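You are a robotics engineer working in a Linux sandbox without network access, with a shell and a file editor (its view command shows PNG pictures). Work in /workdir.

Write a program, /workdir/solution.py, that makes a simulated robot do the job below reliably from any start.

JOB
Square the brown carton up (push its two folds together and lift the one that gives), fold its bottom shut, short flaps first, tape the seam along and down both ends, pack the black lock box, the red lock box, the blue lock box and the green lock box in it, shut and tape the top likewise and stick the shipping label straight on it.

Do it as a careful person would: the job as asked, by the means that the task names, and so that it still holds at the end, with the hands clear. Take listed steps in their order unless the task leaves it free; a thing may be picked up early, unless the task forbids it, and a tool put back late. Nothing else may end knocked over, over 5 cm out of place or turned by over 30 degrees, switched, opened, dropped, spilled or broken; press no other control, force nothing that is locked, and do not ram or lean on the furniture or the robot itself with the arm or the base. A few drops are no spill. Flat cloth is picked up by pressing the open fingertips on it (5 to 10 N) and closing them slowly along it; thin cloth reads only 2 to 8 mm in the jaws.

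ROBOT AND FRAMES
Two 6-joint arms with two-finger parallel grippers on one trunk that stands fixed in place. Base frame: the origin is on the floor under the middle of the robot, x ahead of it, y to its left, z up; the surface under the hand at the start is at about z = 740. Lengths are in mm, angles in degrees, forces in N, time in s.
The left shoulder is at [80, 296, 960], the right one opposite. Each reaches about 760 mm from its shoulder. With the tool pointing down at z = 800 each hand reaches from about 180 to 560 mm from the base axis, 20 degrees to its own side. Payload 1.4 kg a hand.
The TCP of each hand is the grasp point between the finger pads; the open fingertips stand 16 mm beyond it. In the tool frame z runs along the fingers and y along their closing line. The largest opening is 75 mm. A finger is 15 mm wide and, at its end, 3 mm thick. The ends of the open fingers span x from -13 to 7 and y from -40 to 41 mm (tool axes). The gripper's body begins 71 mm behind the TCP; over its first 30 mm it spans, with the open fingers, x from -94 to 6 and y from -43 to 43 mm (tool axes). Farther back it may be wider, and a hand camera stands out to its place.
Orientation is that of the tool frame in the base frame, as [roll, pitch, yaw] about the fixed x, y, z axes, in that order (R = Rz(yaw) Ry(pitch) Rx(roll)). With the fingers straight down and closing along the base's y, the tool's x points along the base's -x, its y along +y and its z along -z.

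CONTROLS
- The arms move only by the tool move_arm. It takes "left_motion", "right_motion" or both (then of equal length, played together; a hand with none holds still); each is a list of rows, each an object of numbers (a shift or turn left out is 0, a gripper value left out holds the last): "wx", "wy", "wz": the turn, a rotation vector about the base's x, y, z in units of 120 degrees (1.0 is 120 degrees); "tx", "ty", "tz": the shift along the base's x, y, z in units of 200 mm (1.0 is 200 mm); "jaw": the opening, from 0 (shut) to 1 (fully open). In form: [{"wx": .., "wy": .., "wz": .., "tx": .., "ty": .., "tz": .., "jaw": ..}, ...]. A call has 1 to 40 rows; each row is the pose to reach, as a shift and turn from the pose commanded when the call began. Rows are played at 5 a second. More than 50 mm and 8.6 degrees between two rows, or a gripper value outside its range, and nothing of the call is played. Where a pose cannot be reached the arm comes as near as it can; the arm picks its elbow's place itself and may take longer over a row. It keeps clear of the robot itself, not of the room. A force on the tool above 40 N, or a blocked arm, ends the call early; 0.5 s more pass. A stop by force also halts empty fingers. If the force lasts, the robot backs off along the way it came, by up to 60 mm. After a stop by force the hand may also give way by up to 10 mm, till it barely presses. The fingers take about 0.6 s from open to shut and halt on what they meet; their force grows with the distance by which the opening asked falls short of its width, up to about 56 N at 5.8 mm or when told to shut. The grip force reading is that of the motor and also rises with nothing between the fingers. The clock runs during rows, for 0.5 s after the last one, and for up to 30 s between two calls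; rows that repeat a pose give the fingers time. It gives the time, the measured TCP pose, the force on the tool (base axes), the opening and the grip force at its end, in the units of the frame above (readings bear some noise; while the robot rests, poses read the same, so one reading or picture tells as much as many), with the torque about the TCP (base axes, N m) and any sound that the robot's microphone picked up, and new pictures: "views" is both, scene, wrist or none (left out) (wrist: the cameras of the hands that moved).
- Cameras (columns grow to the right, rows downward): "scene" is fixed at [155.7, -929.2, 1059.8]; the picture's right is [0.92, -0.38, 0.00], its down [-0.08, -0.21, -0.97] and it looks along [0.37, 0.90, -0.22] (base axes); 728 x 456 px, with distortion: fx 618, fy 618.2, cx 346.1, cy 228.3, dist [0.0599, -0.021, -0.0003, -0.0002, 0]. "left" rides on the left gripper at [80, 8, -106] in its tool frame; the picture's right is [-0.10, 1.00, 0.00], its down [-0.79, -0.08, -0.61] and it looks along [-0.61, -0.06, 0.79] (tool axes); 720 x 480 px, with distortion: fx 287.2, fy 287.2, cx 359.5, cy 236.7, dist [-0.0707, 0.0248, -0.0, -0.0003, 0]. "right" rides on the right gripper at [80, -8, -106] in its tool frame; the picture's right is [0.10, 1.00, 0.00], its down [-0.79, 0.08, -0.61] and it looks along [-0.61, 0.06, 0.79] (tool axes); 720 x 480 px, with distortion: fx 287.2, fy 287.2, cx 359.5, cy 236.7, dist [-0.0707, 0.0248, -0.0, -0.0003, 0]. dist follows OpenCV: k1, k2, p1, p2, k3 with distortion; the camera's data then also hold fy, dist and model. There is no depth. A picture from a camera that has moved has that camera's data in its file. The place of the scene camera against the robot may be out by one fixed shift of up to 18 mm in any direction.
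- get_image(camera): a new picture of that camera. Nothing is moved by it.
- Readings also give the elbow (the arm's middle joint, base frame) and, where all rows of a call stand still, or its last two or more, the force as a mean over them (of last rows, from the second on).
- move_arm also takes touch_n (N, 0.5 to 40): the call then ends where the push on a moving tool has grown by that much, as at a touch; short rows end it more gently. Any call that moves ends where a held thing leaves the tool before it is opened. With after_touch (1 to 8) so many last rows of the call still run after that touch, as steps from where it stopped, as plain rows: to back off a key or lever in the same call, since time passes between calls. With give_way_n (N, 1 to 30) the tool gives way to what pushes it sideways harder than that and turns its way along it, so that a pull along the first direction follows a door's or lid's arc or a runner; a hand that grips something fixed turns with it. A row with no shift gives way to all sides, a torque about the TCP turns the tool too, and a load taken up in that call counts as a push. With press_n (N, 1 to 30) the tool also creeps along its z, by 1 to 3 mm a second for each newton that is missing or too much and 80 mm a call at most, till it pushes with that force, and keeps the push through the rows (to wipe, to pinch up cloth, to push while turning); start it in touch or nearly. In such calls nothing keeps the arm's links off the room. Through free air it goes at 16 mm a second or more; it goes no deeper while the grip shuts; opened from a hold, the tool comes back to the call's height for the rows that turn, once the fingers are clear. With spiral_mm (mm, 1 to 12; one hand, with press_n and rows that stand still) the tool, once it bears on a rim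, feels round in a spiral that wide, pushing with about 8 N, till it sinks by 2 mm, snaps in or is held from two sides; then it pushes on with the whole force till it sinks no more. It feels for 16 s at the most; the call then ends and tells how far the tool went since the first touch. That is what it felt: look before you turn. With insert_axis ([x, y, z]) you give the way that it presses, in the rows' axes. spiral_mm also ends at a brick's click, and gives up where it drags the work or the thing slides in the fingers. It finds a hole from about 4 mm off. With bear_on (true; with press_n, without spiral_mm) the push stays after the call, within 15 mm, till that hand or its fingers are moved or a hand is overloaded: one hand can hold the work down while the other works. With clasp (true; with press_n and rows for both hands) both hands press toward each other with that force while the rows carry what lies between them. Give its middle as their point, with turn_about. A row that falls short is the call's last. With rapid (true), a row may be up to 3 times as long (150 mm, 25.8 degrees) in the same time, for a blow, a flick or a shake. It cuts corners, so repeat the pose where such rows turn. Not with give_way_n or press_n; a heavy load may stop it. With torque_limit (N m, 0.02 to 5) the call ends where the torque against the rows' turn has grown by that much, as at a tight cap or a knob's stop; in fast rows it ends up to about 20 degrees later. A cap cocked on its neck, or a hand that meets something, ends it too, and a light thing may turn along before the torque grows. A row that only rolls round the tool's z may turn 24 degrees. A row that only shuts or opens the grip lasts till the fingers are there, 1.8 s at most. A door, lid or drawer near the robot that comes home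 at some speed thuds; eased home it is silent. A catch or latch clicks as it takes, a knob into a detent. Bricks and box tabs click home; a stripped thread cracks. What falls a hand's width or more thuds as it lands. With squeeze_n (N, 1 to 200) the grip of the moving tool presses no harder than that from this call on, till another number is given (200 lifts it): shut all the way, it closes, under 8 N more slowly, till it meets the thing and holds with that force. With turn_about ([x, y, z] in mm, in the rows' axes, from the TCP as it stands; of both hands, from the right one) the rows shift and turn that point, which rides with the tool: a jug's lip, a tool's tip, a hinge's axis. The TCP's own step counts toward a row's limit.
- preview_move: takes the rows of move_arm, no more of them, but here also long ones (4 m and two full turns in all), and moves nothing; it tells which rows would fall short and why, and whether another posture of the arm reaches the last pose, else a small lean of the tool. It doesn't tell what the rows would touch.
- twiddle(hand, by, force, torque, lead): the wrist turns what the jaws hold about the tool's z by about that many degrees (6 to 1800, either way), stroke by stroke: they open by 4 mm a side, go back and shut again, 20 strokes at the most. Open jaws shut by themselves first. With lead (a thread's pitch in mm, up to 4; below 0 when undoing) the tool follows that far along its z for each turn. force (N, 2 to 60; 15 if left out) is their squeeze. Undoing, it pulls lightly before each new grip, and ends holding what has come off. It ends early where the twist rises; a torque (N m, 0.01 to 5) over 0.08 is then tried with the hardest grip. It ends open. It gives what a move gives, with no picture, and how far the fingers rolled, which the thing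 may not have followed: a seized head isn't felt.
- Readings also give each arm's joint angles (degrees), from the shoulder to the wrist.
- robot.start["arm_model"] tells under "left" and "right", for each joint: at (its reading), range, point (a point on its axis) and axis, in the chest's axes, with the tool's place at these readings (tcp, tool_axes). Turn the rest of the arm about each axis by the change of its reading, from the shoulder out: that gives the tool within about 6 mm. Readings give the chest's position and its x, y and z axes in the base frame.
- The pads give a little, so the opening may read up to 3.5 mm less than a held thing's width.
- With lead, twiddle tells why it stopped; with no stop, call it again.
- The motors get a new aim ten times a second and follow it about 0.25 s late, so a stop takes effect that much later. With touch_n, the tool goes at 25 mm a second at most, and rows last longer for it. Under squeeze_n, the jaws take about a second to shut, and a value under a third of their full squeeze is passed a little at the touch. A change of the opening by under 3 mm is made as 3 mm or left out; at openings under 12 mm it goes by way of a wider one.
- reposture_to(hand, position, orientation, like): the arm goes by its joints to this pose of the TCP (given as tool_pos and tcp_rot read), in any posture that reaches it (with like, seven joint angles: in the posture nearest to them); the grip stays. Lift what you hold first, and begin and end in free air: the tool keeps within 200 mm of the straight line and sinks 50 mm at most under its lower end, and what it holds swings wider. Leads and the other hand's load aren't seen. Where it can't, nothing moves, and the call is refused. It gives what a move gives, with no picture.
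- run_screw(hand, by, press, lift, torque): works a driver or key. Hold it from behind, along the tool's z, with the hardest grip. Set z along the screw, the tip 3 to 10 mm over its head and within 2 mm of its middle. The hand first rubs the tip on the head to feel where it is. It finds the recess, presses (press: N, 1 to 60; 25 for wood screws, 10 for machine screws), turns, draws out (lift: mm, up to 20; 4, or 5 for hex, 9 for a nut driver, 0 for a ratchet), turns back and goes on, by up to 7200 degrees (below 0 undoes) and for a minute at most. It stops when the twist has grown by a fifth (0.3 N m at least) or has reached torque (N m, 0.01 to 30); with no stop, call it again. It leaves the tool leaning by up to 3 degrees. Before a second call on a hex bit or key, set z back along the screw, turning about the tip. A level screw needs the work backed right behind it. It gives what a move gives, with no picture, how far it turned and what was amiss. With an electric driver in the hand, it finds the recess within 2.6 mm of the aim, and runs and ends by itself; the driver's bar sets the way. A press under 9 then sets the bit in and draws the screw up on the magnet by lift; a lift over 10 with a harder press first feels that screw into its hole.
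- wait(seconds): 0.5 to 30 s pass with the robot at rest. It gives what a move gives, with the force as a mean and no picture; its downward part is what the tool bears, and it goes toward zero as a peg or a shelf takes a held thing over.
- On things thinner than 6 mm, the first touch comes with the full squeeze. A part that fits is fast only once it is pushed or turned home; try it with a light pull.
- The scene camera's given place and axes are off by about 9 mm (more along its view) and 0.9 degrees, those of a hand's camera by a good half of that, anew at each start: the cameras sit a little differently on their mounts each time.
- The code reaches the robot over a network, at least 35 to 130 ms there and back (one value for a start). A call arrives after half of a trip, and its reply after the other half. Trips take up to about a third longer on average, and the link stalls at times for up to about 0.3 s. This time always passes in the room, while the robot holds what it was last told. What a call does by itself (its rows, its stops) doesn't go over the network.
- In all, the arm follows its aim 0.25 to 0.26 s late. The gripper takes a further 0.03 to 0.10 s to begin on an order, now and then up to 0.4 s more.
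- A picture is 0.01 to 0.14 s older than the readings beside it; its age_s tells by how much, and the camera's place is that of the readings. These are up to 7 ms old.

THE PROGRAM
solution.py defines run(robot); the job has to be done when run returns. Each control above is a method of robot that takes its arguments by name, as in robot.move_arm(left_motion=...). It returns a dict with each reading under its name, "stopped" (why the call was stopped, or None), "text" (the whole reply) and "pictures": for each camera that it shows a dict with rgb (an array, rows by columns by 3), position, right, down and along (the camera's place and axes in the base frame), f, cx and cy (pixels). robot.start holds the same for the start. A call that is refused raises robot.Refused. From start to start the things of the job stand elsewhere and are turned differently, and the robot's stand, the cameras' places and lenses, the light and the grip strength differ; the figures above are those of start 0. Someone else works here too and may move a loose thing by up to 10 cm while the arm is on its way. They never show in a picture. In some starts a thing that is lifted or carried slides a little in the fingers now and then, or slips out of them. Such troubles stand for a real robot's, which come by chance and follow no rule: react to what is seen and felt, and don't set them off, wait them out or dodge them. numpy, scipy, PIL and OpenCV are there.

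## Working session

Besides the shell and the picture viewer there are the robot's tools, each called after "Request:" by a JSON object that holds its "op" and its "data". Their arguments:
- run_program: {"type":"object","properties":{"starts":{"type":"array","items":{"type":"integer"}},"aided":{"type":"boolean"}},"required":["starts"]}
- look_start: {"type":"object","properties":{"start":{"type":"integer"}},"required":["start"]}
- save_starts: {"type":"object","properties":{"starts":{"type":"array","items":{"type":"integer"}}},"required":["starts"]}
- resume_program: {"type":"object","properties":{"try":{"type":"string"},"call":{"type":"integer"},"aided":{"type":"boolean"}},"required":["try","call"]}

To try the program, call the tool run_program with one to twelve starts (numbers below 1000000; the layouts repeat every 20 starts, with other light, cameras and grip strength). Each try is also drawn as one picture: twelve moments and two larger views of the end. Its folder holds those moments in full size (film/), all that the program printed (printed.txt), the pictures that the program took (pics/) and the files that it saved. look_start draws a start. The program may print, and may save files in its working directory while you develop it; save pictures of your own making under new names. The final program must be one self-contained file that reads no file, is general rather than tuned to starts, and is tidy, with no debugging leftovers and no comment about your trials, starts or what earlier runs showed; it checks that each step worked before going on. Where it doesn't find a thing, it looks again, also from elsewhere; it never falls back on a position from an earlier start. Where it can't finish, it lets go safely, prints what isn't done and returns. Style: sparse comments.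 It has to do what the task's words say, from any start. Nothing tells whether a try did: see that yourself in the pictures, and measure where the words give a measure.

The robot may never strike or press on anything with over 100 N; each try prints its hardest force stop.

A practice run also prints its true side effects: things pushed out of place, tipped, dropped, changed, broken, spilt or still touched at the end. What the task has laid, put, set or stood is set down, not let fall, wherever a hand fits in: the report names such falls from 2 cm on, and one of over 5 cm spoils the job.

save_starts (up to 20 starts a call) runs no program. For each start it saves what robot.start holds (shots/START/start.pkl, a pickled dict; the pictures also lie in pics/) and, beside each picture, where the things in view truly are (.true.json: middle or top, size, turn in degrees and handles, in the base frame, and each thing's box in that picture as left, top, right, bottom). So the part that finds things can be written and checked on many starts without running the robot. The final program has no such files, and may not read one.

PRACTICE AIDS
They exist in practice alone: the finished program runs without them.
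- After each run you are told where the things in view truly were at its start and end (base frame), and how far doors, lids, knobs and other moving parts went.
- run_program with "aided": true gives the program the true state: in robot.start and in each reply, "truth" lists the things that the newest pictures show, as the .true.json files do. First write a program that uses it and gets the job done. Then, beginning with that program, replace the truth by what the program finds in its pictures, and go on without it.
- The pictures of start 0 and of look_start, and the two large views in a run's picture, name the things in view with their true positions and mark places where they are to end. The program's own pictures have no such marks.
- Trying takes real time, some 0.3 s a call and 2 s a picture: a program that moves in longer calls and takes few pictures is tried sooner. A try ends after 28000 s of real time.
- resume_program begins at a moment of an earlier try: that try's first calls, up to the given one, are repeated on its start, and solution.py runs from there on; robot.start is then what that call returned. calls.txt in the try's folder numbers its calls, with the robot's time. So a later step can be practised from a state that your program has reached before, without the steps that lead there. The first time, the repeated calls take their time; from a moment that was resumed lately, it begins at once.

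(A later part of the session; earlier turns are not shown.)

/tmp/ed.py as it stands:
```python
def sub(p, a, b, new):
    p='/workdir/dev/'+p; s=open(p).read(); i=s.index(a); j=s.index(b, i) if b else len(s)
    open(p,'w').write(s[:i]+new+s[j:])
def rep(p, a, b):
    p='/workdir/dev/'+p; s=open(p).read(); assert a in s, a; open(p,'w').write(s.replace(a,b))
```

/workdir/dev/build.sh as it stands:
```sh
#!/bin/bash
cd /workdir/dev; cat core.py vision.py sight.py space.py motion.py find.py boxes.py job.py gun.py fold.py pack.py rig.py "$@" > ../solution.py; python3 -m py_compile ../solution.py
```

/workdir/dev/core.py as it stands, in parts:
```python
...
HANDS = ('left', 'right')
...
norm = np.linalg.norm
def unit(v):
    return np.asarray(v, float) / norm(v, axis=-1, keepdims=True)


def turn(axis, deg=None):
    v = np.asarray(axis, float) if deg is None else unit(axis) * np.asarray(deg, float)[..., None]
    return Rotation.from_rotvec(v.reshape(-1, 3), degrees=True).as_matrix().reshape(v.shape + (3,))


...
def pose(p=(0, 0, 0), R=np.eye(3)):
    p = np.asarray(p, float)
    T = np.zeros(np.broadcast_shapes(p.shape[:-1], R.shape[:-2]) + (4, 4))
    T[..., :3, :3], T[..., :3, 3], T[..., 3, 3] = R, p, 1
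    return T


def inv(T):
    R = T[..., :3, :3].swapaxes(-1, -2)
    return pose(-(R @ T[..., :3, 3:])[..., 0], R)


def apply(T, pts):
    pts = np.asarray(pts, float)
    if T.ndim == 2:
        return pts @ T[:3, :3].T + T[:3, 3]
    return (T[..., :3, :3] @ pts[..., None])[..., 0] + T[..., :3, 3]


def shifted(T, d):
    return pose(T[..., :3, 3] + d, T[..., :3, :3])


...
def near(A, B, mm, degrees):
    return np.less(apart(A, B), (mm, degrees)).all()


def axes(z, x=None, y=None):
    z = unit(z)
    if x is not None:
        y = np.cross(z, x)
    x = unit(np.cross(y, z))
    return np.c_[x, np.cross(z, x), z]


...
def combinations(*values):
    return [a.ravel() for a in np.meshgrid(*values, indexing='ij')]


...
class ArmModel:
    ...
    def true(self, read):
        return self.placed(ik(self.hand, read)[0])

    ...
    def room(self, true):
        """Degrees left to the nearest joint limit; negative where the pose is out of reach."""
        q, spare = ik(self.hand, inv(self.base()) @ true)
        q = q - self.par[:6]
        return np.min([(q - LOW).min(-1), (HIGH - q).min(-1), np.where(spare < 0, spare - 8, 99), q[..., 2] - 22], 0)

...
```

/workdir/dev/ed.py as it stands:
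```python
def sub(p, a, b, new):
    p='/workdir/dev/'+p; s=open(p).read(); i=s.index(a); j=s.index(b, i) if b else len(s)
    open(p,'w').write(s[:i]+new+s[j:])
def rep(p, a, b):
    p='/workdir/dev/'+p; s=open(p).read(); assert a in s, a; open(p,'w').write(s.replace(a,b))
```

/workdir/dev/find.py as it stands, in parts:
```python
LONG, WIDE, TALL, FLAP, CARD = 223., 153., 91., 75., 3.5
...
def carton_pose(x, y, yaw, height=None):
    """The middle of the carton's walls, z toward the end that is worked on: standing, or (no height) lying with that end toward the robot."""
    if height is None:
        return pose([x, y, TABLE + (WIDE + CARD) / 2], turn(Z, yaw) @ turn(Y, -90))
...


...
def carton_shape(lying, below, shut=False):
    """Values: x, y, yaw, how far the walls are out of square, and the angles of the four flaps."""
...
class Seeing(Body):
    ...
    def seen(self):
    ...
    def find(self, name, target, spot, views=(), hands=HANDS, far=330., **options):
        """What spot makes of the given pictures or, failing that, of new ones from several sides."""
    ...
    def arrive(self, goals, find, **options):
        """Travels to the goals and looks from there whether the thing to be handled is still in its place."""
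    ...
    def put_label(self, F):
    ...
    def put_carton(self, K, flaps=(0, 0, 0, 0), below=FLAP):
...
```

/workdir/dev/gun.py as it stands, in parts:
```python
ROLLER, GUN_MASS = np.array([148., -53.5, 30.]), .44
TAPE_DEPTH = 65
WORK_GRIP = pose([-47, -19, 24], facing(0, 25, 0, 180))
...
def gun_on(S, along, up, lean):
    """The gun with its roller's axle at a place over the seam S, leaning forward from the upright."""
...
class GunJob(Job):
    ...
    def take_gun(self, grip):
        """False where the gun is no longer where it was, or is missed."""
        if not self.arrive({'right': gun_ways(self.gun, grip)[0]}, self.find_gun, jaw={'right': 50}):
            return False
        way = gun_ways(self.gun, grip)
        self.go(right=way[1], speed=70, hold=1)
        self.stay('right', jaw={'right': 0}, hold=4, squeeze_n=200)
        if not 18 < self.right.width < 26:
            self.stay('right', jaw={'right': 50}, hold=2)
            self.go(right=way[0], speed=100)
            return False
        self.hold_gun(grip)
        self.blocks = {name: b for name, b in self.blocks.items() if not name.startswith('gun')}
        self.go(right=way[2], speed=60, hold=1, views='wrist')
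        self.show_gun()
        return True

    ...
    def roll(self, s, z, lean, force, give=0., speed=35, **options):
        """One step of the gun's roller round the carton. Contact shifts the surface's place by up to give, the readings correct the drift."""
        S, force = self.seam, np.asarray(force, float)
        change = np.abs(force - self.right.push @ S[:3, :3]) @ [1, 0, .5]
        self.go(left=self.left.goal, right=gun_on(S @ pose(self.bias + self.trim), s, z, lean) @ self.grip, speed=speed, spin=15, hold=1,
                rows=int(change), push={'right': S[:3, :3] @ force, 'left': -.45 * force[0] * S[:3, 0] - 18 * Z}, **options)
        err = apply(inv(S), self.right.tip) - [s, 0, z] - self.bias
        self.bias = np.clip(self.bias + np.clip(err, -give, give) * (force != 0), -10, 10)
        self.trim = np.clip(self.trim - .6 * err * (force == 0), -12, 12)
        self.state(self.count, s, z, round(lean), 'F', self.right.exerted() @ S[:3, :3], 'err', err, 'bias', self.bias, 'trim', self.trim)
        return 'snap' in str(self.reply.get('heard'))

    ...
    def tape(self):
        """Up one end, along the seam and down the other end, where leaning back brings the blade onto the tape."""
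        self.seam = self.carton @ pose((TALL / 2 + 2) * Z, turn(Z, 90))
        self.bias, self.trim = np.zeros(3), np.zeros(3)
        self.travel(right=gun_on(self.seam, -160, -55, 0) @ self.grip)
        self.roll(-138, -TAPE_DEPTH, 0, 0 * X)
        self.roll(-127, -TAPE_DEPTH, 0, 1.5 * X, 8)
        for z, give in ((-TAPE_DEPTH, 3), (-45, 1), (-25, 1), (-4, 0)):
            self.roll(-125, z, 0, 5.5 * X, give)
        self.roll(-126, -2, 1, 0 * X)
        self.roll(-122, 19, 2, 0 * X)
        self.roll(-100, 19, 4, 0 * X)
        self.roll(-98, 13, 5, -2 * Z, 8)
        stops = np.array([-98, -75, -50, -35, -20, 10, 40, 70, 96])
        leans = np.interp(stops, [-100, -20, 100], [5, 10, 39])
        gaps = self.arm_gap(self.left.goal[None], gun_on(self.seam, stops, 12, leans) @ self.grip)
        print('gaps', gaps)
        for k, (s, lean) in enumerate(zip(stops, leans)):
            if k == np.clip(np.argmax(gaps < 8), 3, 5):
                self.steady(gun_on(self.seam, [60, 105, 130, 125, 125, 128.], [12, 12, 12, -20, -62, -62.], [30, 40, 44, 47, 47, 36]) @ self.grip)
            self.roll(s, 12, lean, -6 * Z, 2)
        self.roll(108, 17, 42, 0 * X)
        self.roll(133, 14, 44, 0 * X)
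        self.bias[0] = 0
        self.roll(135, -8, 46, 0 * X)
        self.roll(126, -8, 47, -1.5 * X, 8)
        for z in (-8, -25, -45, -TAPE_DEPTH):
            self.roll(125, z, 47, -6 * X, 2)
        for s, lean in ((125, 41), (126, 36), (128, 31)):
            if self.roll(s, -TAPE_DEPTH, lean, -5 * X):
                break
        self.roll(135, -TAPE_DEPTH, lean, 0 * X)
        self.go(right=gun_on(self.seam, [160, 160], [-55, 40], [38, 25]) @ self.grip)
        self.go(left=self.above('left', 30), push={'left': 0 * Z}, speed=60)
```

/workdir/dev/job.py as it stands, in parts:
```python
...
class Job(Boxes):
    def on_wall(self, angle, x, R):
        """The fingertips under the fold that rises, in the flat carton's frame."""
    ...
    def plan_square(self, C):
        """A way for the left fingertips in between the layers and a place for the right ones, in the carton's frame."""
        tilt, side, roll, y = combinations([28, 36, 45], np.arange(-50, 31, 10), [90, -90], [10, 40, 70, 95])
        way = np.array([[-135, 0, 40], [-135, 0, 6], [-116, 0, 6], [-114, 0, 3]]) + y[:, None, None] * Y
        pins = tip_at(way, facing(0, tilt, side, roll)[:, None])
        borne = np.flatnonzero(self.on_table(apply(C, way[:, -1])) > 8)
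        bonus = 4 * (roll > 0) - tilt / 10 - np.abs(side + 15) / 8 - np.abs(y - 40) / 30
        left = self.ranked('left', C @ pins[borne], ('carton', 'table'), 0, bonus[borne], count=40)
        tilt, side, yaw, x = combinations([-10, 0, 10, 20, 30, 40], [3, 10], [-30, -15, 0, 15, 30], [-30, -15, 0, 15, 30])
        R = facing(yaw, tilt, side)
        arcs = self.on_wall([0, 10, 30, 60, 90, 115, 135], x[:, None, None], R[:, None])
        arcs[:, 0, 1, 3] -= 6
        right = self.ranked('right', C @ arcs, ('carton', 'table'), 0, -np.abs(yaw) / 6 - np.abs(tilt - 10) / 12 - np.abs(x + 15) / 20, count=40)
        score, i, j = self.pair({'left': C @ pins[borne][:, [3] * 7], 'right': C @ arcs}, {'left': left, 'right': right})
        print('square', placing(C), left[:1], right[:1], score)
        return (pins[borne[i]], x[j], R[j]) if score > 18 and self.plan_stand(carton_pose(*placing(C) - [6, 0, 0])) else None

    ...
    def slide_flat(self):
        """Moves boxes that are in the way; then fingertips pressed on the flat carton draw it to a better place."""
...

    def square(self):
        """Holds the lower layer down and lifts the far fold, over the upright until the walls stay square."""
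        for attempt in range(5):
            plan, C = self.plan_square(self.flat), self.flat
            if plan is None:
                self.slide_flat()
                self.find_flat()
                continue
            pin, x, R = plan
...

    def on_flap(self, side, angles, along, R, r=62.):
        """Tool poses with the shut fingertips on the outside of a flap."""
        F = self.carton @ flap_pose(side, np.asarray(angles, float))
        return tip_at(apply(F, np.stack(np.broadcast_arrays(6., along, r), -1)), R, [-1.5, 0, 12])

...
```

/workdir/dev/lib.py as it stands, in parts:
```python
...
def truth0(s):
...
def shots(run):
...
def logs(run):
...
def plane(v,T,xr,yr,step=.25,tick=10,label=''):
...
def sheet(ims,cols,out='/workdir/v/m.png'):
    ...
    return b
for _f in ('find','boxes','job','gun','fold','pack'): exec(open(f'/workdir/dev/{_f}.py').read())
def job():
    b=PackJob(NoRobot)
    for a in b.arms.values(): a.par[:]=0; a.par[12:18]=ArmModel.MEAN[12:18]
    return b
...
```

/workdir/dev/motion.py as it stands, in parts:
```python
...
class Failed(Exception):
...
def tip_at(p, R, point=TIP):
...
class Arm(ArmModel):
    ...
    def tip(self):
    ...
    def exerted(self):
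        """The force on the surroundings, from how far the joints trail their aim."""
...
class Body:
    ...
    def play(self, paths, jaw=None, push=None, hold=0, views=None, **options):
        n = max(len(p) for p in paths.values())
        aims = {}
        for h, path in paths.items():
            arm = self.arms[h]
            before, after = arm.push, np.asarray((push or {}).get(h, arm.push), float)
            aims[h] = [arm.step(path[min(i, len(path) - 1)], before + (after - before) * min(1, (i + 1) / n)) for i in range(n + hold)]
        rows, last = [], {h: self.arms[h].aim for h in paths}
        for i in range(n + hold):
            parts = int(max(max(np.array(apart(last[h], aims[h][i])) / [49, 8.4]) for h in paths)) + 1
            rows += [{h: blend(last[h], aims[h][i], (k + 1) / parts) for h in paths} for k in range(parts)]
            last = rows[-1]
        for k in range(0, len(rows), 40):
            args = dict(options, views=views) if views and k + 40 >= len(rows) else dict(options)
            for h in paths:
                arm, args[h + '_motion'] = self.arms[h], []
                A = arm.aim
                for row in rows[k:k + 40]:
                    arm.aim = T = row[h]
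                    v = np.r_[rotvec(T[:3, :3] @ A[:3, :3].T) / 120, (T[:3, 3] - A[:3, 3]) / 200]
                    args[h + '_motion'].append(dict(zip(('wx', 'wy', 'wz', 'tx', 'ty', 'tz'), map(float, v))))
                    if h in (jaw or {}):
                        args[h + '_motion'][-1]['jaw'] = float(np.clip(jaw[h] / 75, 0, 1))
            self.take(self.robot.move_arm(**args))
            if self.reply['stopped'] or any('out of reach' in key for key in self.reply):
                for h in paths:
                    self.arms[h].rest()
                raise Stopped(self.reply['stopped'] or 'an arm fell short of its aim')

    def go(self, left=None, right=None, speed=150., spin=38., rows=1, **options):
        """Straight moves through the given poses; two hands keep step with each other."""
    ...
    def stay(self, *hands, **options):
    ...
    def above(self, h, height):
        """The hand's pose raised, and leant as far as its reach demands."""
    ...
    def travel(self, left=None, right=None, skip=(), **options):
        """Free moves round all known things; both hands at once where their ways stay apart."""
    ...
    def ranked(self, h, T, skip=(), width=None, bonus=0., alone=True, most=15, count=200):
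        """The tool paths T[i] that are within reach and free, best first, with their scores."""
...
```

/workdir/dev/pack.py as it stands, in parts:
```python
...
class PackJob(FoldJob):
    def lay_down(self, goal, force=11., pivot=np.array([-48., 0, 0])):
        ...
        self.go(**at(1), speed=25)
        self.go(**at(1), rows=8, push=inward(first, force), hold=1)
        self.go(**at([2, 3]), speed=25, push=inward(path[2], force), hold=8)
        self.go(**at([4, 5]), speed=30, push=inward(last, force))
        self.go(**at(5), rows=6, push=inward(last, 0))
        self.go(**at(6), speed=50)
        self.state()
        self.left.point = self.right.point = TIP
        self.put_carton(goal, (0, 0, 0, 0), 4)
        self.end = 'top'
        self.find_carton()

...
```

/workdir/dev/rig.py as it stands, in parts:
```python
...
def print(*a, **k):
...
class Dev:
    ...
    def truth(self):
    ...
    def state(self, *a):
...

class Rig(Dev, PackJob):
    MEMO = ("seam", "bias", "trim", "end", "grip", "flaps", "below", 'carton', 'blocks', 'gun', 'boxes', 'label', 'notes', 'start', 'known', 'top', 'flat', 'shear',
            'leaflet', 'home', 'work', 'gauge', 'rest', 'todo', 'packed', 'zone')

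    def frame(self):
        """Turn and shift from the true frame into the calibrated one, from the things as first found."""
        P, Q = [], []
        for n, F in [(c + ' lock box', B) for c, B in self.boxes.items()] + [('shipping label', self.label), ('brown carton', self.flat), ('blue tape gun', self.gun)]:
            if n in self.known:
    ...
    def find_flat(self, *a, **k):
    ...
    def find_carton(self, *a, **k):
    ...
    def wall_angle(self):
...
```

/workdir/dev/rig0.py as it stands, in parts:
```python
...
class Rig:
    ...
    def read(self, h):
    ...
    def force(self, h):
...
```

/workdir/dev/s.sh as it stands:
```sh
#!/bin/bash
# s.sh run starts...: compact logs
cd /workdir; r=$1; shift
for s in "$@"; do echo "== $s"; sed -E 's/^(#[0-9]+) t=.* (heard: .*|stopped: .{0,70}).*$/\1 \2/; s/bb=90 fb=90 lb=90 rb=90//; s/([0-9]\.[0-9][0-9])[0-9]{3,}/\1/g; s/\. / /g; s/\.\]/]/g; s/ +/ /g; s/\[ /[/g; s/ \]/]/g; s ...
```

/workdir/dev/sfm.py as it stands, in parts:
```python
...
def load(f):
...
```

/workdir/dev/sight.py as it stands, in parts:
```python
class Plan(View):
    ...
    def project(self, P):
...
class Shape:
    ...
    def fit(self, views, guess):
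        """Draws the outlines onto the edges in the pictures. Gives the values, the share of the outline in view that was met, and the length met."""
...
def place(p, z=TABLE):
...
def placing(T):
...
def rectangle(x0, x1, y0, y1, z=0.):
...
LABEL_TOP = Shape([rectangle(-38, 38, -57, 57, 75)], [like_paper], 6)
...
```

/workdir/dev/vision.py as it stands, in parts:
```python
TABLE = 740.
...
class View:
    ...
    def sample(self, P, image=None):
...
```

```bash
cd /workdir/dev; cat > /tmp/e.py <<'EOF'
from ed import *
rep('motion.py', """        n = max(len(p) for p in paths.values())
        aims = {}
""", """        n = max(len(p) for p in paths.values())
        options = {'squeeze_n': 200, **options} if jaw else options
        aims = {}
""")
rep('gun.py', "self.stay('right', jaw={'right': 0}, hold=4, squeeze_n=200)", "self.stay('right', jaw={'right': 0}, hold=4)")
rep('gun.py', "TAPE_DEPTH = 65", "TAPE_DEPTH = 62")
sub('gun.py', "        S, force = self.seam, np.asarray(force, float)", "        self.state(self.count, s, z", """        S, force, held = self.seam, np.asarray(force, float), self.left.tip
        change = np.abs(force - self.right.push @ S[:3, :3]) @ [1, 0, .5]
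        self.go(left=self.left.goal, right=gun_on(S @ pose(self.bias + self.trim), s, z, lean) @ self.grip, speed=speed, spin=15, hold=1,
                rows=int(change), push={'right': S[:3, :3] @ force, 'left': -.75 * force[0] * S[:3, 0] - 18 * Z}, **options)
        self.seam = S @ pose((self.left.tip - held) @ S[:3, 0] * X)
        err = apply(inv(self.seam), self.right.tip) - [s, 0, z] - self.bias
        if norm(err) < 25:
            self.bias = np.clip(self.bias + np.clip(err, -give, give) * (force != 0), -10, 10)
            self.trim = np.clip(self.trim - .6 * err * (force == 0), -12, 12)
""")
rep('gun.py', "'bias', self.bias, 'trim', self.trim)", "'bias', self.bias, 'trim', self.trim, 'slid', apply(inv(self.carton), self.seam[:3, 3])[1].round(1))")
sub('gun.py', "        self.bias, self.trim = np.zeros(3), np.zeros(3)", "        stops = np.array([-98", """        self.bias, self.trim = -4.5 * Z, np.zeros(3)
        self.travel(right=gun_on(self.seam, -160, -55, 0) @ self.grip)
        self.roll(-138, -TAPE_DEPTH, 0, 0 * X)
        self.roll(-127, -TAPE_DEPTH, 0, 1.5 * X, 8)
        for z, give in ((-TAPE_DEPTH, 3), (-45, 1), (-28, 1), (-11, 0)):
            self.roll(-125, z, 0, 5.5 * X, give)
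        if apply(inv(self.seam), self.right.tip)[0] < -112:
            self.roll(-126, -10, 1, 0 * X)
            self.roll(-124, 20, 2, 0 * X)
            self.roll(-100, 20, 4, 0 * X)
            self.roll(-98, 13, 5, -2 * Z, 8)
""")
rep('gun.py', """        self.roll(135, -8, 46, 0 * X)
        self.roll(126, -8, 47, -1.5 * X, 8)
        for z in (-8, -25, -45, -TAPE_DEPTH):""", """        self.roll(135, -11, 46, 0 * X)
        self.roll(126, -11, 47, -1.5 * X, 8)
        for z in (-11, -28, -45, -TAPE_DEPTH):""")
rep('pack.py', "self.put_carton(goal, (0, 0, 0, 0), 4)", "self.put_carton(goal, (0, 0, 0, 0), 2)")
EOF
PYTHONPATH=. python3 /tmp/e.py; G='square|walls|found.*flat|^ +K|^ +False|^#.*\| l' W=200 ./s.sh 066 11 | head -40;  G='square|walls|^ +K' W=200 ./s.sh 066 0 5 8 16 19 | head -70
```

```text
== 11
square [376.9 -213.9 -53.3] [(15.575, 33)] [] -999
square [446.5 -69.8 -23.3] [(15.575, 33)] [(15.0, 136)] 49.575
 found 36 flat [377.6 -214.1 -53.4] [(0.88, 1814)] err [-0.7 -1.7 0.5] 
 found 44 flat [453.9 -84.6 -35.8] [(0.98, 2030)] err [-1.1 1.6 0] 
square [453.9 -84.6 -35.8] [(15.575, 33)] [(14.16, 61)] 49.075
 found 45 flat [455.7 -87.2 -35.7] [(0.95, 1219)] err [0.7 -0.9 0.1] 
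 K [430.6 -123.7 740.5] yaw -41.3 z [-0.77, 0.63, 0.07] rw=6
 K [435.9 -118.4 738.3] yaw -37.9 z [-0.79, 0.61, 0.01] rw=6
walls [484.5 -56.3 -37.2 19 0 0 -11.2 0] 0.15 204.76 5.69
== 0
square [418.7 -92.3 -18.4] [(15.575, 33)] [(15.0, 136)] 49.825
 K [401.3 -139.3 801.7] yaw -22.5 z [-0.93, 0.38, 0.03] rw=54
 K [439.8 -39.7 791.7] yaw -20.3 z [-0.93, 0.36, 0.04] rw=135
walls [424.4 -95.3 -20.1 -2.4 -7.5 -0.8 -12.1 -0] 0.82 1322.65 88.5
 K [419 -93.6 818.7] yaw -21.0 z [-0.93, 0.36, -0.0] rw=88
 K [419 -93.5 818.5] yaw -21.0 z [-0.93, 0.36, -0.0] rw=88
 K [417.9 -131.6 861.1] yaw 37.3 rw=86
 K [417.9 -131.6 861.1] yaw 37.3 rw=86
 K [413.4 -128.9 861.2] yaw 38.9 lb=69 rb=71 rw=89
 K [413.7 -128.9 861.2] yaw 38.9 lb=69 rb=71 rw=89
 K [422.3 -130.2 861.3] yaw 41.9 bb=90 bt=3 fb=90 lb=90 rb=90
== 5
square [382.1 -86.7 13.8] [] [(15.0, 136)] -999
square [455 -84.7 3.8] [(15.575, 33)] [(15.0, 136)] 50.18
square [441.8 -73.8 11.3] [(15.575, 33)] [(15.0, 136)] 50.575
 K [450 -119.4 803.7] yaw 8.4 z [-0.99, -0.15, -0.01] rw=52
 K [431.8 -19.4 789] yaw 10.9 z [-0.98, -0.17, 0.05] rw=135
walls [444 -71.7 10.7 -1.2 0.2 2.9 -10.3 -3.6] 0.93 1633.02 88.4
 K [440.3 -71.2 818.5] yaw 9.8 z [-0.99, -0.17, 0.0] rw=88
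 K [440.3 -71.2 818.5] yaw 9.8 z [-0.99, -0.17, 0.0] rw=88
 K [431.4 -129.3 861.1] yaw 35.9 rw=85
 K [431.4 -129.3 861.1] yaw 35.9 rw=85
 K [425.8 -133.9 861.1] yaw 41.4 lb=68 rb=67 rw=87
 K [426.1 -134.2 861.2] yaw 41.4 lb=68 rb=67 rw=87
 K [437.8 -133.1 861.3] yaw 45.1 bb=90 bt=3 fb=90 lb=90 rb=90
 K [435.2 -124.3 861.2] yaw 45.8 rw=92
 K [435.6 -124.9 861.3] yaw 45.4 fb=90 lb=90 rb=90 rw=92
 K [471.5 -108.8 818.7] yaw 40.8 z [0.76, 0.65, 0.0] rw=92
 K [471.3 -108.5 818.5] yaw 40.7 z [0.76, 0.65, -0.0] bb=90 fb=90 lb=90 rw=92
 K [471.2 -108.5 818.5] yaw 40.6 z [0.76, 0.65, -0.0] fb=90 lb=90 rw=92
 K [435 -129.9 787.1] yaw 37.4 bb=90 lb=90 rw=92
== 8
square [353.3 -144.7 28.4] [] [(15.0, 136)] -999
square [458 -96.5 8.4] [(15.575, 33)] [(15.0, 136)] 49.575
square [443.6 -105 13.4] [(15.575, 33)] [(15.0, 136)] 49.575
 K [458.4 -146.1 805.9] yaw 12.8 z [-0.98, -0.22, -0.01] rw=55
 K [435.9 -52.3 796.3] yaw 13.0 z [-0.97, -0.22, 0.0] rw=135
walls [449.6 -102.6 14.7 -2.7 1.1 -2.5 -5.3 -1.1] 0.94 1569.67 87.9
 K [448.3 -102.9 818.6] yaw 14.5 z [-0.97, -0.25, 0.0] rw=88
 K [448.3 -102.7 818.5] yaw 14.4 z [-0.97, -0.25, 0.0] rw=88
 K [406.5 -120.2 861.1] yaw 37.3 rw=83
 K [407.2 -120.5 861.2] yaw 37.8 rw=83
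 K [398.2 -120.9 861.1] yaw 43.0 bb=-3 lb=69 rb=68 rw=87
 K [398.2 -120.9 861.1] yaw 43.0 bb=-3 lb=69 rb=68 rw=87
 K [404.4 -126.9 861.3] yaw 46.4 
 K [303 -26.7 861.2] yaw 26.4 rw=87
 K [302.7 -26.1 861.3] yaw 26.6 rw=87
 K [441.8 -103.9 818.4] yaw 38.6 z [0.78, 0.62, 0.0] rw=87
 K [441.8 -103.9 818.4] yaw 38.6 z [0.78, 0.62, 0.0] rw=87
 K [442 -104.1 818.6] yaw 38.7 z [0.78, 0.63, 0.0] fb=90 lb=90 rw=87
 K [412.7 -125.5 787.3] yaw 40.3 bb=90 lb=90 rw=87
== 16
square [282.6 -118.9 6.9] [] [(9.25, 120)] -999
square [435.6 -98.4 -3.1] [(15.575, 33)] [(2.67, 260)] 35.08
square [406.4 -114 11.9] [(2.52, 40)] [(12.75, 139)] 32.77
square [432.4 -93.1 -8.1] [(15.575, 33)] [(12.58, 210)] 45.82
square [409.9 -106.8 11.2] [(5.02, 40)] [(12.75, 139)] 37.77
square [442.9 -105.4 1.2] [(15.575, 33)] [(11.91, 89)] 47.49
square [419.1 -106.3 10.4] [(13.25, 40)] [(13.5, 138)] 46.00
square [432.1 -105.1 0.4] [(15.575, 33)] [(2.06, 69)] 37.64
square [485.1 -106.1 -9.6] [(15.575, 33)] [(4.79, 69)] 40.37
square [450 -108.2 9.2] [(15.575, 33)] [(14.25, 137)] 48.99
 K [461.1 -152.3 805.2] yaw 8.5 z [-0.99, -0.14, -0.01] rw=54
 K [443.8 -54.4 789.3] yaw 10.6 z [-0.98, -0.17, 0.04] rw=135
walls [457.1 -105.6 9.2 -2 -1.1 -3.1 -13.2 -3.1] 0.85 1573.53 88.1
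 K [452.8 -107.6 818.6] yaw 9.7 z [-0.99, -0.17, -0.0] rw=88
 K [452.7 -107.2 818.5] yaw 9.6 z [-0.99, -0.17, 0.0] rw=88
 K [424.2 -132.4 861.1] yaw 38.1 rw=86
 K [424.8 -132.5 861.2] yaw 38.4 rw=86
```

```bash
cd /workdir; python3 - <<'EOF'
import json
for s in range(20):
    T={}
    for c in ['scene','left','right']:
        for t in json.load(open(f'/workdir/shots/{s}/pics/000_{c}.true.json'))['things']: T[t['name']]=t
    if s==0:
        for n in T:
            if 'label' in n or 'feeder' in n: print(T[n])
    l=T.get('shipping label'); 
    print(s, l and (l['centre'], l['yaw']), [ (n,t['centre'],t['yaw']) for n,t in T.items() if 'feeder' in n])
EOF
ls runs/066_start5 | tr '\n' ' ' | cut -c1-900
```

```text
{'name': 'shipping label', 'centre': [679.0, 115.0, 815.0], 'size': [76.0, 114.0, 0.0], 'yaw': -83.0, 'tilt': 0, 'foot_top_z': [814.0, 816.0], 'box': [424, 320, 434, 352]}
0 ([679.0, 115.0, 815.0], -83.0) []
1 ([630.0, 228.0, 815.0], -102.0) []
2 ([625.0, 130.0, 815.0], -90.0) []
3 ([691.0, 159.0, 815.0], -93.0) []
4 ([622.0, 162.0, 815.0], -58.0) []
5 ([682.0, 259.0, 815.0], -101.0) []
6 ([636.0, 149.0, 815.0], -98.0) []
7 ([693.0, 87.0, 815.0], -74.0) []
8 ([624.0, 54.0, 815.0], -89.0) []
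9 ([675.0, 123.0, 815.0], -112.0) []
10 ([625.0, 180.0, 815.0], -90.0) []
11 ([709.0, -85.0, 815.0], -144.0) []
12 ([673.0, 209.0, 815.0], -86.0) []
13 ([650.0, 90.0, 815.0], -87.0) []
14 ([651.0, 146.0, 815.0], -67.0) []
15 ([669.0, 205.0, 815.0], -83.0) [('label feeder', [695.0, 208.0, 777.0], -83.0)]
16 ([461.0, 264.0, 815.0], -117.0) [('label feeder', [484.0, 253.0, 777.0], -117.0)]
17 ([640.0, 121.0, 815.0], -82.0) []
18 ([675.0, 130.0, 815.0], -90.0) []
19 ([676.0, -105.0, 815.0], -145.0) []
c001_left.png c001_right.png c002_left.png c002_right.png c003_left.png c003_right.png c004_left.png c004_right.png c005_left.png c005_right.png c006_left.png c006_right.png c007_left.png c007_right.png c008_left.png c008_right.png c009_left.png c009_right.png c010_left.png c010_right.png c011_left.png c011_right.png c012_left.png c012_right.png c013_left.png c013_right.png c014_left.png c014_right.png c015_left.png c015_right.png c016_right.png c018_left.png c018_right.png c026_left.png c026_right.png c027_left.png c027_right.png c034_right.png c036_left.png c036_right.png c038_left.png c038_right.png c040_left.png c048_left.png c048_right.png c049_right.png c052_right.png c053_right.png c058_right.png c059_left.png c059_right.png c060_left.png c060_right.png c073_left.png c073_right.png c074_left.png c074_right.png c100_right.png c101_right.png c104_right.png c142_right.png c147_right.
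```

```bash
cd /workdir/dev; cat > /tmp/e.py <<'EOF'
from ed import *
sub('job.py', "    def square(self):", "    def on_flap(self", '''    def pin_down(self, pin, height):
        """The left fingertips feel for the table, then slide in over the lower layer. False where they have missed it."""
        self.go(left=pin[0], speed=60)
        self.go(left=shifted(pin[1], 5 * Z), speed=50)
        self.go(left=pin[1], rows=4, push={'left': -12 * Z})
        table = self.left.tip[2]
        lift = (np.clip(table - TABLE, -1, 4) + height) * Z
        self.go(left=shifted(pin[1], lift + 4 * Z), rows=3, push={'left': 0 * Z})
        self.go(left=shifted(pin[1], lift), hold=1)
        z1 = self.left.tip[2]
        self.go(left=shifted(pin[2], lift), speed=25)
        z2 = self.left.tip[2]
        self.go(left=pin[3], rows=4, push={'left': -12 * Z})
        print('pin', height, round(table - TABLE, 1), np.array([z1, z2, self.left.tip[2]]) - table, apply(inv(self.flat), self.left.tip))
        return 1.5 < self.left.tip[2] - table < 7.5

    def raise_walls(self, x, R, toward):
        """Lifts the far fold, over the upright until the walls stay square. False where they do not follow."""
        C, shape, squared = self.flat, carton_shape(True, FLAP), False
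        at = lambda *angles: C @ self.on_wall(angles, x, R)
        start = shifted(at(0)[0], -6 * C[:3, 1])
        self.go(right=start, speed=60)
        self.go(right=at(0), speed=10, push={'right': 4 * unit((toward - start[:3, 3]) * [1, 1, 0])})
        self.go(right=at(6, 12, 20, 30), speed=35)
        self.go(right=at(40, 50, 60), speed=60, push={'right': C[:3, 1]})
        self.state()
        for hold in (55, 90, 120):
            self.go(right=at(*np.linspace(60, 138, 8)[1:]), speed=110, hold=hold, push={'right': -Z})
            self.go(left=self.left.goal, right=at(*np.linspace(138, 60, 8)[1:]), speed=70, hold=2, push={'right': 0 * Z}, views='wrist')
            views = self.seen()
            fits = [shape.fit(views, [*placing(C @ pose(WIDE / 2 * np.sin(np.radians(s)) * Y)), s, 0, 0, 0, 0]) for s in range(-28, 21, 8)]
            p, share, length = max(fits, key=lambda f: f[1] * f[2])
            print('walls', p, share, length, self.wall_angle())
            squared = share > .55 and length > 600
            if not squared or p[3] > -2:
                break
        if squared:
            self.shear = p[3]
            self.put_carton(carton_pose(*p[:3]))
        return squared

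    def square(self):
        """Holds the lower layer down and lifts the fold that gives."""
        heights = [4.5, 6, 3.5, 7, 5]
        for attempt in range(12):
            plan = self.plan_square(self.flat)
            if plan is None:
                self.slide_flat()
                self.find_flat()
                continue
            pin, x, R = plan
            goals = {'left': self.flat @ shifted(pin[0], 40 * Z), 'right': self.flat @ shifted(self.on_wall(0, x, R), [0, -6, 90])}
            if not self.arrive(goals, self.find_flat, jaw={h: 0 for h in HANDS}):
                continue
            pin = self.flat @ pin
            squared = self.pin_down(pin, heights[0]) and self.raise_walls(x, R, pin[3, :3, 3])
            self.go(left=shifted(pin[3], -70 * pin[3, :3, 2]), right=self.above('right', 40), push={'left': 0 * Z})
            if squared:
                return self.find_carton()
            heights = np.roll(heights, -1)
            self.find_flat()
        raise Failed('the carton cannot be squared up')

''')
rep('job.py', "[[-135, 0, 40], [-135, 0, 6], [-116, 0, 6], [-114, 0, 3]]", "[[-136, 0, 40], [-136, 0, 0], [-114, 0, 0], [-112, 0, 3]]")
EOF
PYTHONPATH=. python3 /tmp/e.py
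cat > /tmp/a.py <<'EOF'
exec(open('/workdir/dev/lib.py').read())
ims=[]
for run in ('066_start5','066_start16','066_start0','066_start8'):
    S=shots(run); L=logs(run); F=L[20]['memo']['label']
    c=sorted(((norm(v.T[:3,3]-apply(F,75*Z)),k) for k,v in S.items() if (lambda u:40<u[0]<680 and 40<u[1]<330)(v.project(apply(F,75*Z)[None])[0])))
    print(run,c[:4])
    for d,k in c[:2]:
        v=S[k]; u=v.project(apply(F,50*Z)[None])[0].astype(int); r=int(287*110/d)
        im=np.pad(v.rgb[...,::-1],((200,200),(200,200),(0,0)))[u[1]+200-r:u[1]+200+r,u[0]+200-r:u[0]+200+r]
        ims.append(cv2.resize(im,(380,380),interpolation=cv2.INTER_CUBIC))
sheet(ims,4)
EOF
python3 /tmp/a.py
```

```text
066_start5 [(np.float64(415.8532585752623), (14, 'l')), (np.float64(464.1206387929986), (3, 'l')), (np.float64(472.66097676873534), (7, 'l')), (np.float64(481.55048055518637), (1, 'l'))]
066_start16 [(np.float64(249.70019106532504), (14, 'l')), (np.float64(294.4517701948819), (6, 'l')), (np.float64(318.3017636763135), (11, 'l')), (np.float64(326.8844861827717), (7, 'l'))]
066_start0 [(np.float64(377.78502708977345), (5, 'l')), (np.float64(388.40913502563063), (12, 'r')), (np.float64(405.57809331200895), (12, 'l')), (np.float64(420.51431278814624), (3, 'l'))]
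066_start8 [(np.float64(265.9649787061277), (19, 'l')), (np.float64(298.7064400587487), (15, 'l')), (np.float64(322.50550035521275), (5, 'l')), (np.float64(326.38317809082514), (12, 'r'))]
```

View /workdir/v/m.png

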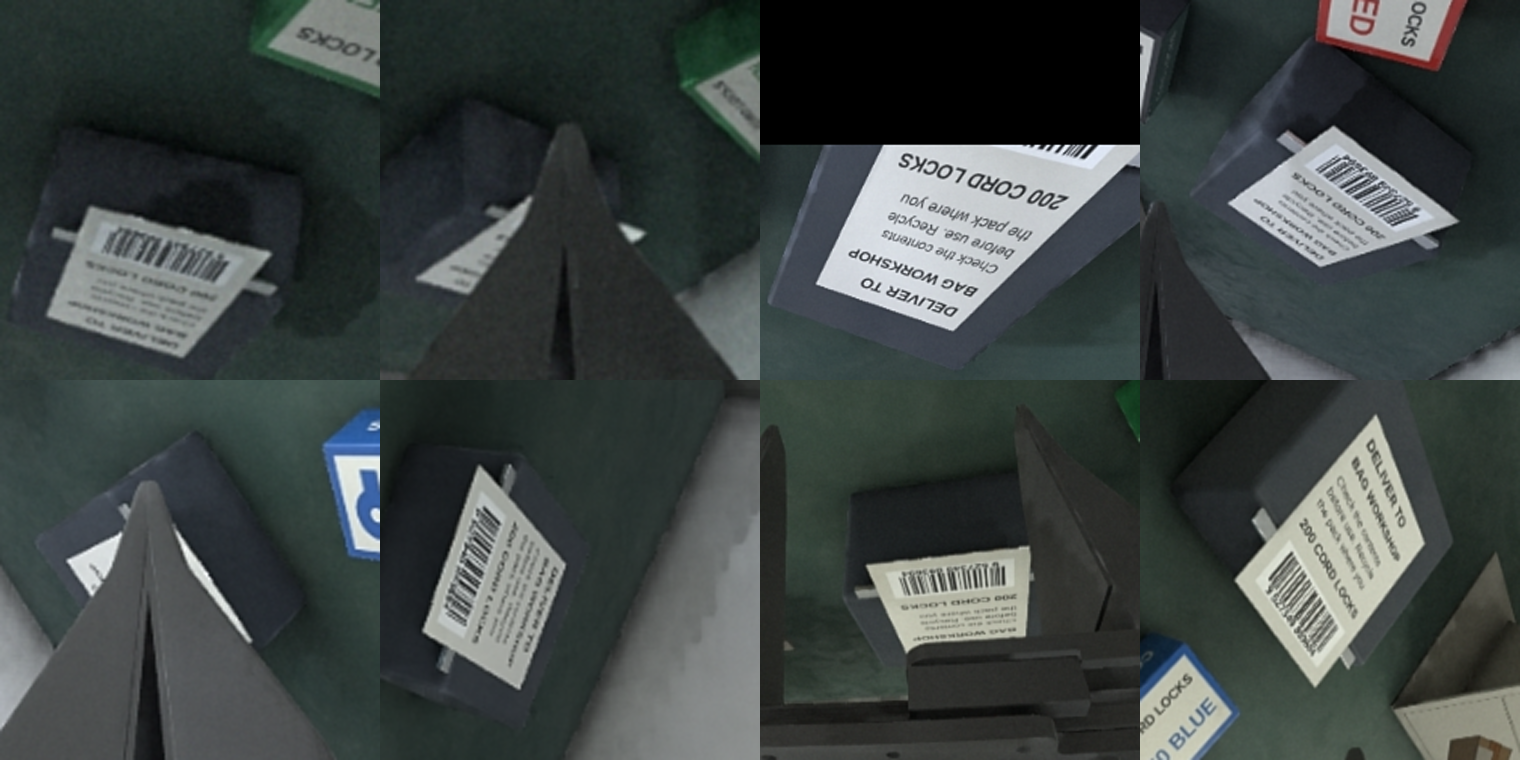

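```bash
cd /workdir; ls runs/066_start5 | grep -v '^c[0-9]'; ls runs/066_start5/film; cat runs/066_start5/printed.txt | tail -20; python3 - <<'EOF'
import pickle
L=pickle.load(open('/workdir/runs/066_start5/log2.pkl','rb'))
for n,t in L[-1]['memo']['known'].items():
    if 'label' in n or n=='brown carton' or 'black' in n: print(t)
EOF
```

```text
calls.txt
film
film.png
log2.pkl
out.txt
pics
printed.txt
shots.pkl
solution.py
00_0s.png
01_18s.png
02_47s.png
03_95s.png
04_114s.png
05_140s.png
06_179s.png
07_214s.png
08_253s.png
09_296s.png
10_366s.png
11_413s.png
{'name': 'brown carton', 'centre': [498.0, -85.0, 787.0], 'size': [220.0, 91.0, 4.0], 'yaw': -52.0, 'tilt': 90, 'foot_top_z': [742.0, 833.0]}
{'name': 'black lock box', 'centre': [487.0, 128.0, 758.0], 'size': [95.0, 56.0, 36.0], 'yaw': 26.0, 'tilt': 0, 'foot_top_z': [740.0, 776.0]}
{'name': 'shipping label', 'centre': [682.0, 259.0, 815.0], 'size': [76.0, 114.0, 0.0], 'yaw': -101.0, 'tilt': 0, 'foot_top_z': [814.0, 816.0]}
{'name': 'label feeder', 'centre': [707.0, 254.0, 777.0], 'size': [120.0, 118.0, 75.0], 'yaw': -101.0, 'tilt': 0, 'foot_top_z': [740.0, 815.0]}
```

View /workdir/runs/066_start5/film.png

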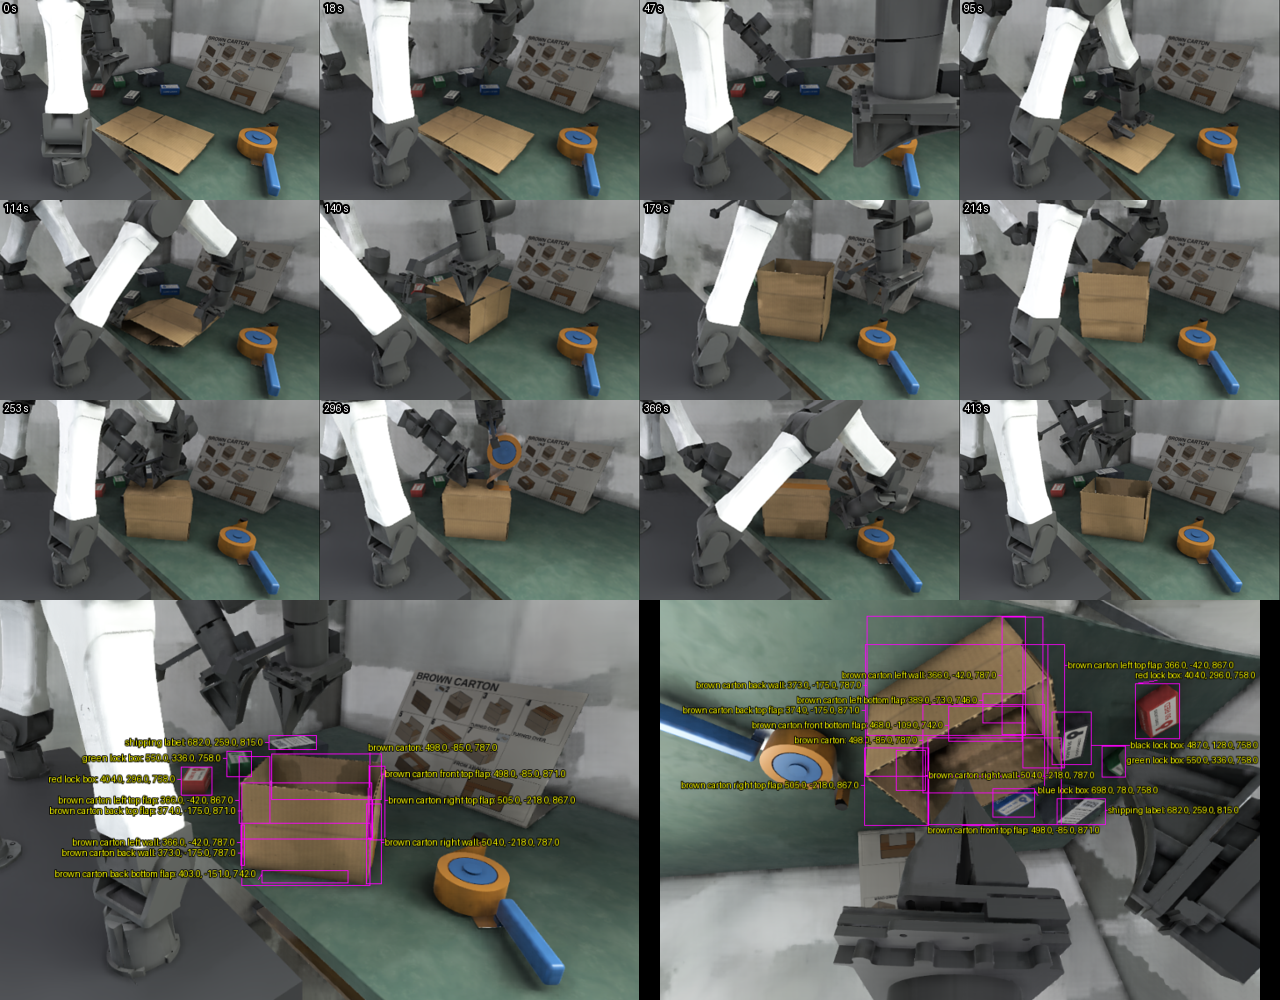

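```bash
cd /workdir; ls v | grep -i -E 'leaf|poster|card|sheet' ; cat > /tmp/a.py <<'EOF'
exec(open('/workdir/dev/lib.py').read())
best=[]
for run in ('066_start11','066_start19','066_start8','066_start16'):
    S=shots(run); L=logs(run); F=L[20]['memo'].get('leaflet')
    if F is None: continue
    T=F@pose([0,-98,2],turn(X,60))
    for k,v in S.items():
        P=apply(T,rectangle(-200,200,10,290)); u=v.project(P)
        if (u>0).all() and (u[:,0]<720).all() and (u[:,1]<350).all():
            best.append((cv2.contourArea(u.astype(np.float32))*v.sample(apply(T,np.transpose(combinations(np.arange(-200,200,20),np.arange(10,290,20),[0]))[None]))[1].mean()**3,run,k,plane(v,T,(-220,220),(-10,310),.55,1000)))
best.sort(key=lambda b:-b[0]); print([b[:3] for b in best[:4]])
sheet([b[3] for b in best[:2]],2)
EOF
python3 /tmp/a.py
```

```text
[(np.float64(35799.402360201464), '066_start16', (183, 'l')), (np.float64(35271.64985464886), '066_start16', (182, 'l')), (np.float64(33448.27730347816), '066_start8', (9, 'r')), (np.float64(32904.80797699228), '066_start16', (107, 'r'))]
```

View /workdir/v/m.png

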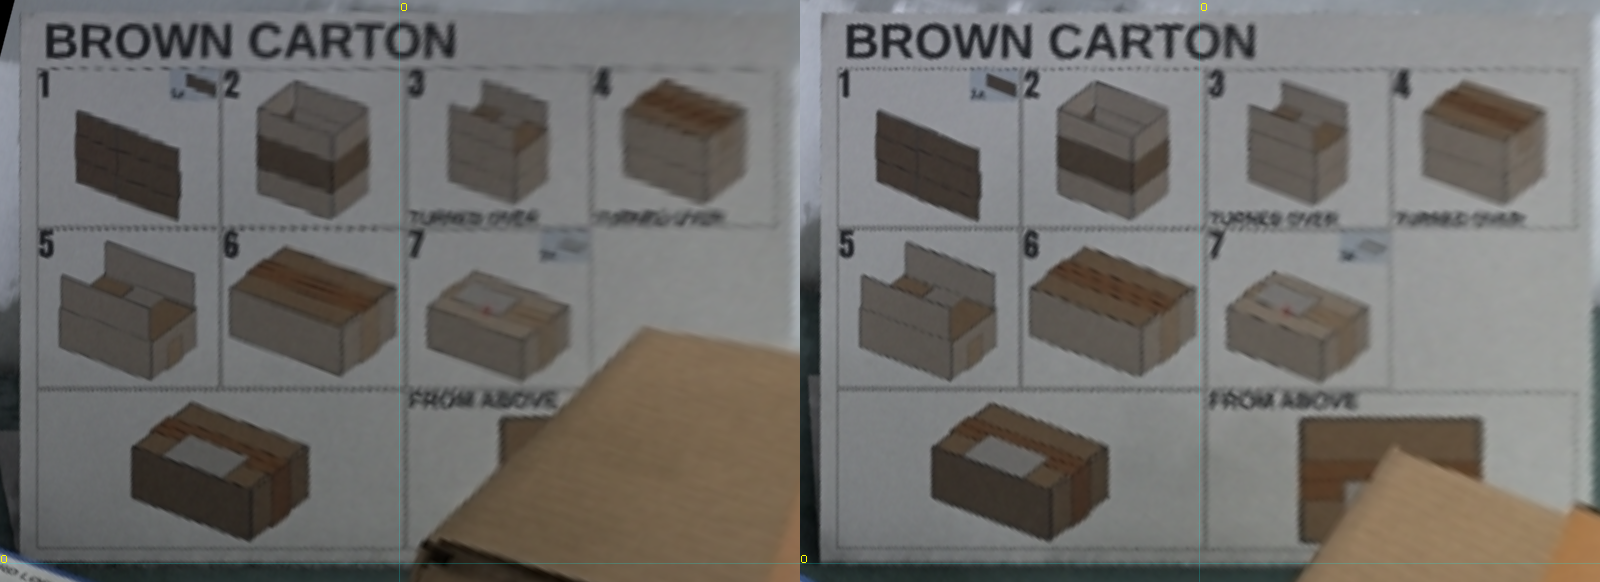

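```bash
cd /workdir/dev; cat > label.py <<'EOF'


LABEL_BAR, LABEL_FREE = -28., 99.
LABEL_BALLS = np.array([[x, y, z, 14] for x in (-26, 0, 26) for y, z in ((12, 0), (38, -3), (62, -8), (85, -15), (70, -35))])


def tab(F, y, z, pitch):
    """The label's held end over the frame F, pointing down by pitch."""
    y, z, pitch = np.broadcast_arrays(y, z, np.asarray(pitch, float))
    return F @ pose(np.stack([0 * y, y, z], -1), turn(-X, pitch))


class LabelJob(PackJob):
    def find_label(self, views=()):
        F = self.label
        spot = lambda views: LABEL_TOP.spot(views, placing(F), (.8, 200), turns=np.arange(-60, 61, 7.5))
        self.put_label(place(self.find('label', apply(F, 75 * Z), spot, views, HANDS, 260.)))
        return near(F, self.label, 6, 3)

    def label_place(self):
        return self.carton @ pose([-32, 0, TALL / 2 + 2], turn(Z, 180))

    def plan_label(self):
        """The left hand's grip on the label's free end, and its way in and up again."""
        pitch, swing, up = (a[:, None] for a in combinations(np.arange(0, 41, 5), np.arange(-50, 51, 10), [1, -1]))
        grips = tip_at(0 * Z, turn(Z, swing) @ np.array([axes(Y, y=s * Z) for s in up[:, 0]])[:, None])
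        pinch = tab(self.label @ pose(75 * Z), LABEL_BAR, 0, pitch) @ pose((57 - LABEL_FREE - LABEL_BAR) * Y) @ grips
        peel = tab(self.label @ pose(75 * Z), [-37, -22, -7, -7], [11, 44, 76, 125], pitch + (30 - pitch) * [.3, 1, 1, 1]) @ grips
        ways = np.concatenate([shifted(pinch @ pose(-50 * Z), -pitch[..., None] / 4 * Z), shifted(pinch, -pitch[..., None] / 4 * Z), pinch, peel], 1)
        stick = tab(self.label_place(), [-20, -42], [120, 8], 30) @ grips
        ease = np.minimum(self.left.room(stick).min(1), 10) * 2 - pitch[:, 0] / 4 - np.abs(swing[:, 0]) / 8 - 20
        found = self.ranked('left', ways, ('label', 'table'), 40, ease, most=6)
        if not found:
            return None
        i = found[0][1]
        self.info = found[0][0], pitch[i, 0], swing[i, 0], up[i, 0]
        return grips[i, 0], ways[i]

    def take_label(self):
        self.find_label()
        self.grip, way = self.plan_label()
        print('label', self.info)
        self.travel(left=way[0], jaw={'left': 40}, hold=2, views='wrist')
        self.go(left=way[1], speed=50, hold=1, views='both')
        self.go(left=way[2], rows=5, jaw={'left': 0}, hold=4, views='both')
        for T in way[3:]:
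            self.go(left=T, speed=30, views='both')
            print(self.count, self.left.exerted(), self.left.width, self.reply['left_finger_force'], self.truth().get('shipping label'))
        self.left.held = np.c_[apply(inv(self.grip), LABEL_BALLS[:, :3]), LABEL_BALLS[:, 3]]
        del self.blocks['label']
EOF
sed -i 's/pack.py rig.py/pack.py label.py rig.py/' build.sh; sed -i "s/'fold','pack')/'fold','pack','label')/; s/b=PackJob(NoRobot)/b=LabelJob(NoRobot)/" lib.py; sed -i 's/class Rig(Dev, PackJob)/class Rig(Dev, LabelJob)/' rig.py
cat > /tmp/a.py <<'EOF'
exec(open('/workdir/dev/lib.py').read())
for s in range(20):
    b=job(); t=truth0(s)['shipping label']; b.put_label(place([*t['centre'][:2],t['yaw']]))
    b.put_carton(carton_pose(425,-135,42,47.5),(90,)*4,2)
    r=b.plan_label(); print(s,t['centre'][:2],t['yaw'],r and np.array(b.info))
EOF
python3 /tmp/a.py; grep -n "" ../runs/066_start5/calls.txt | sed -n '138,148p' | cut -c1-120
```

```text
0 [679.0, 115.0] -83.0 [13.8  5.   0.   1. ]
1 [630.0, 228.0] -102.0 [10. 20.  0. -1.]
2 [625.0, 130.0] -90.0 [11.2 15.   0.   1. ]
3 [691.0, 159.0] -93.0 [12. 10.  0.  1.]
4 [622.0, 162.0] -58.0 [11.2 15.   0.   1. ]
5 [682.0, 259.0] -101.0 [11.2 15.   0.  -1. ]
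6 [636.0, 149.0] -98.0 [10. 15.  0.  1.]
7 [693.0, 87.0] -74.0 [ 10.4   5.  -20.    1. ]
8 [624.0, 54.0] -89.0 [  8.8  20.  -10.   -1. ]
9 [675.0, 123.0] -112.0 [11.2 15.   0.  -1. ]
10 [625.0, 180.0] -90.0 [10.8 15.   0.   1. ]
11 [709.0, -85.0] -144.0 [10.8  0.  20.   1. ]
12 [673.0, 209.0] -86.0 [11.2 15.   0.   1. ]
13 [650.0, 90.0] -87.0 [12.5 10.   0.   1. ]
14 [651.0, 146.0] -67.0 [ 12.4   5.  -10.    1. ]
15 [669.0, 205.0] -83.0 [11.2 15.   0.  -1. ]
16 [461.0, 264.0] -117.0 [ 10.  15. -10.  -1.]
17 [640.0, 121.0] -82.0 [12.5 10.   0.   1. ]
18 [675.0, 130.0] -90.0 [12.5 10.   0.   1. ]
19 [676.0, -105.0] -145.0 [13.8  5.   0.   1. ]
138:138 329.2 s move_arm
139:139 331.0 s move_arm
140:140 332.8 s move_arm
141:141 334.1 s move_arm
142:142 342.2 s move_arm
143:143 343.8 s move_arm
144:144 344.8 s move_arm
145:145 346.1 s move_arm
146:146 347.5 s move_arm
147:147 351.5 s move_arm
148:148 354.0 s move_arm
```

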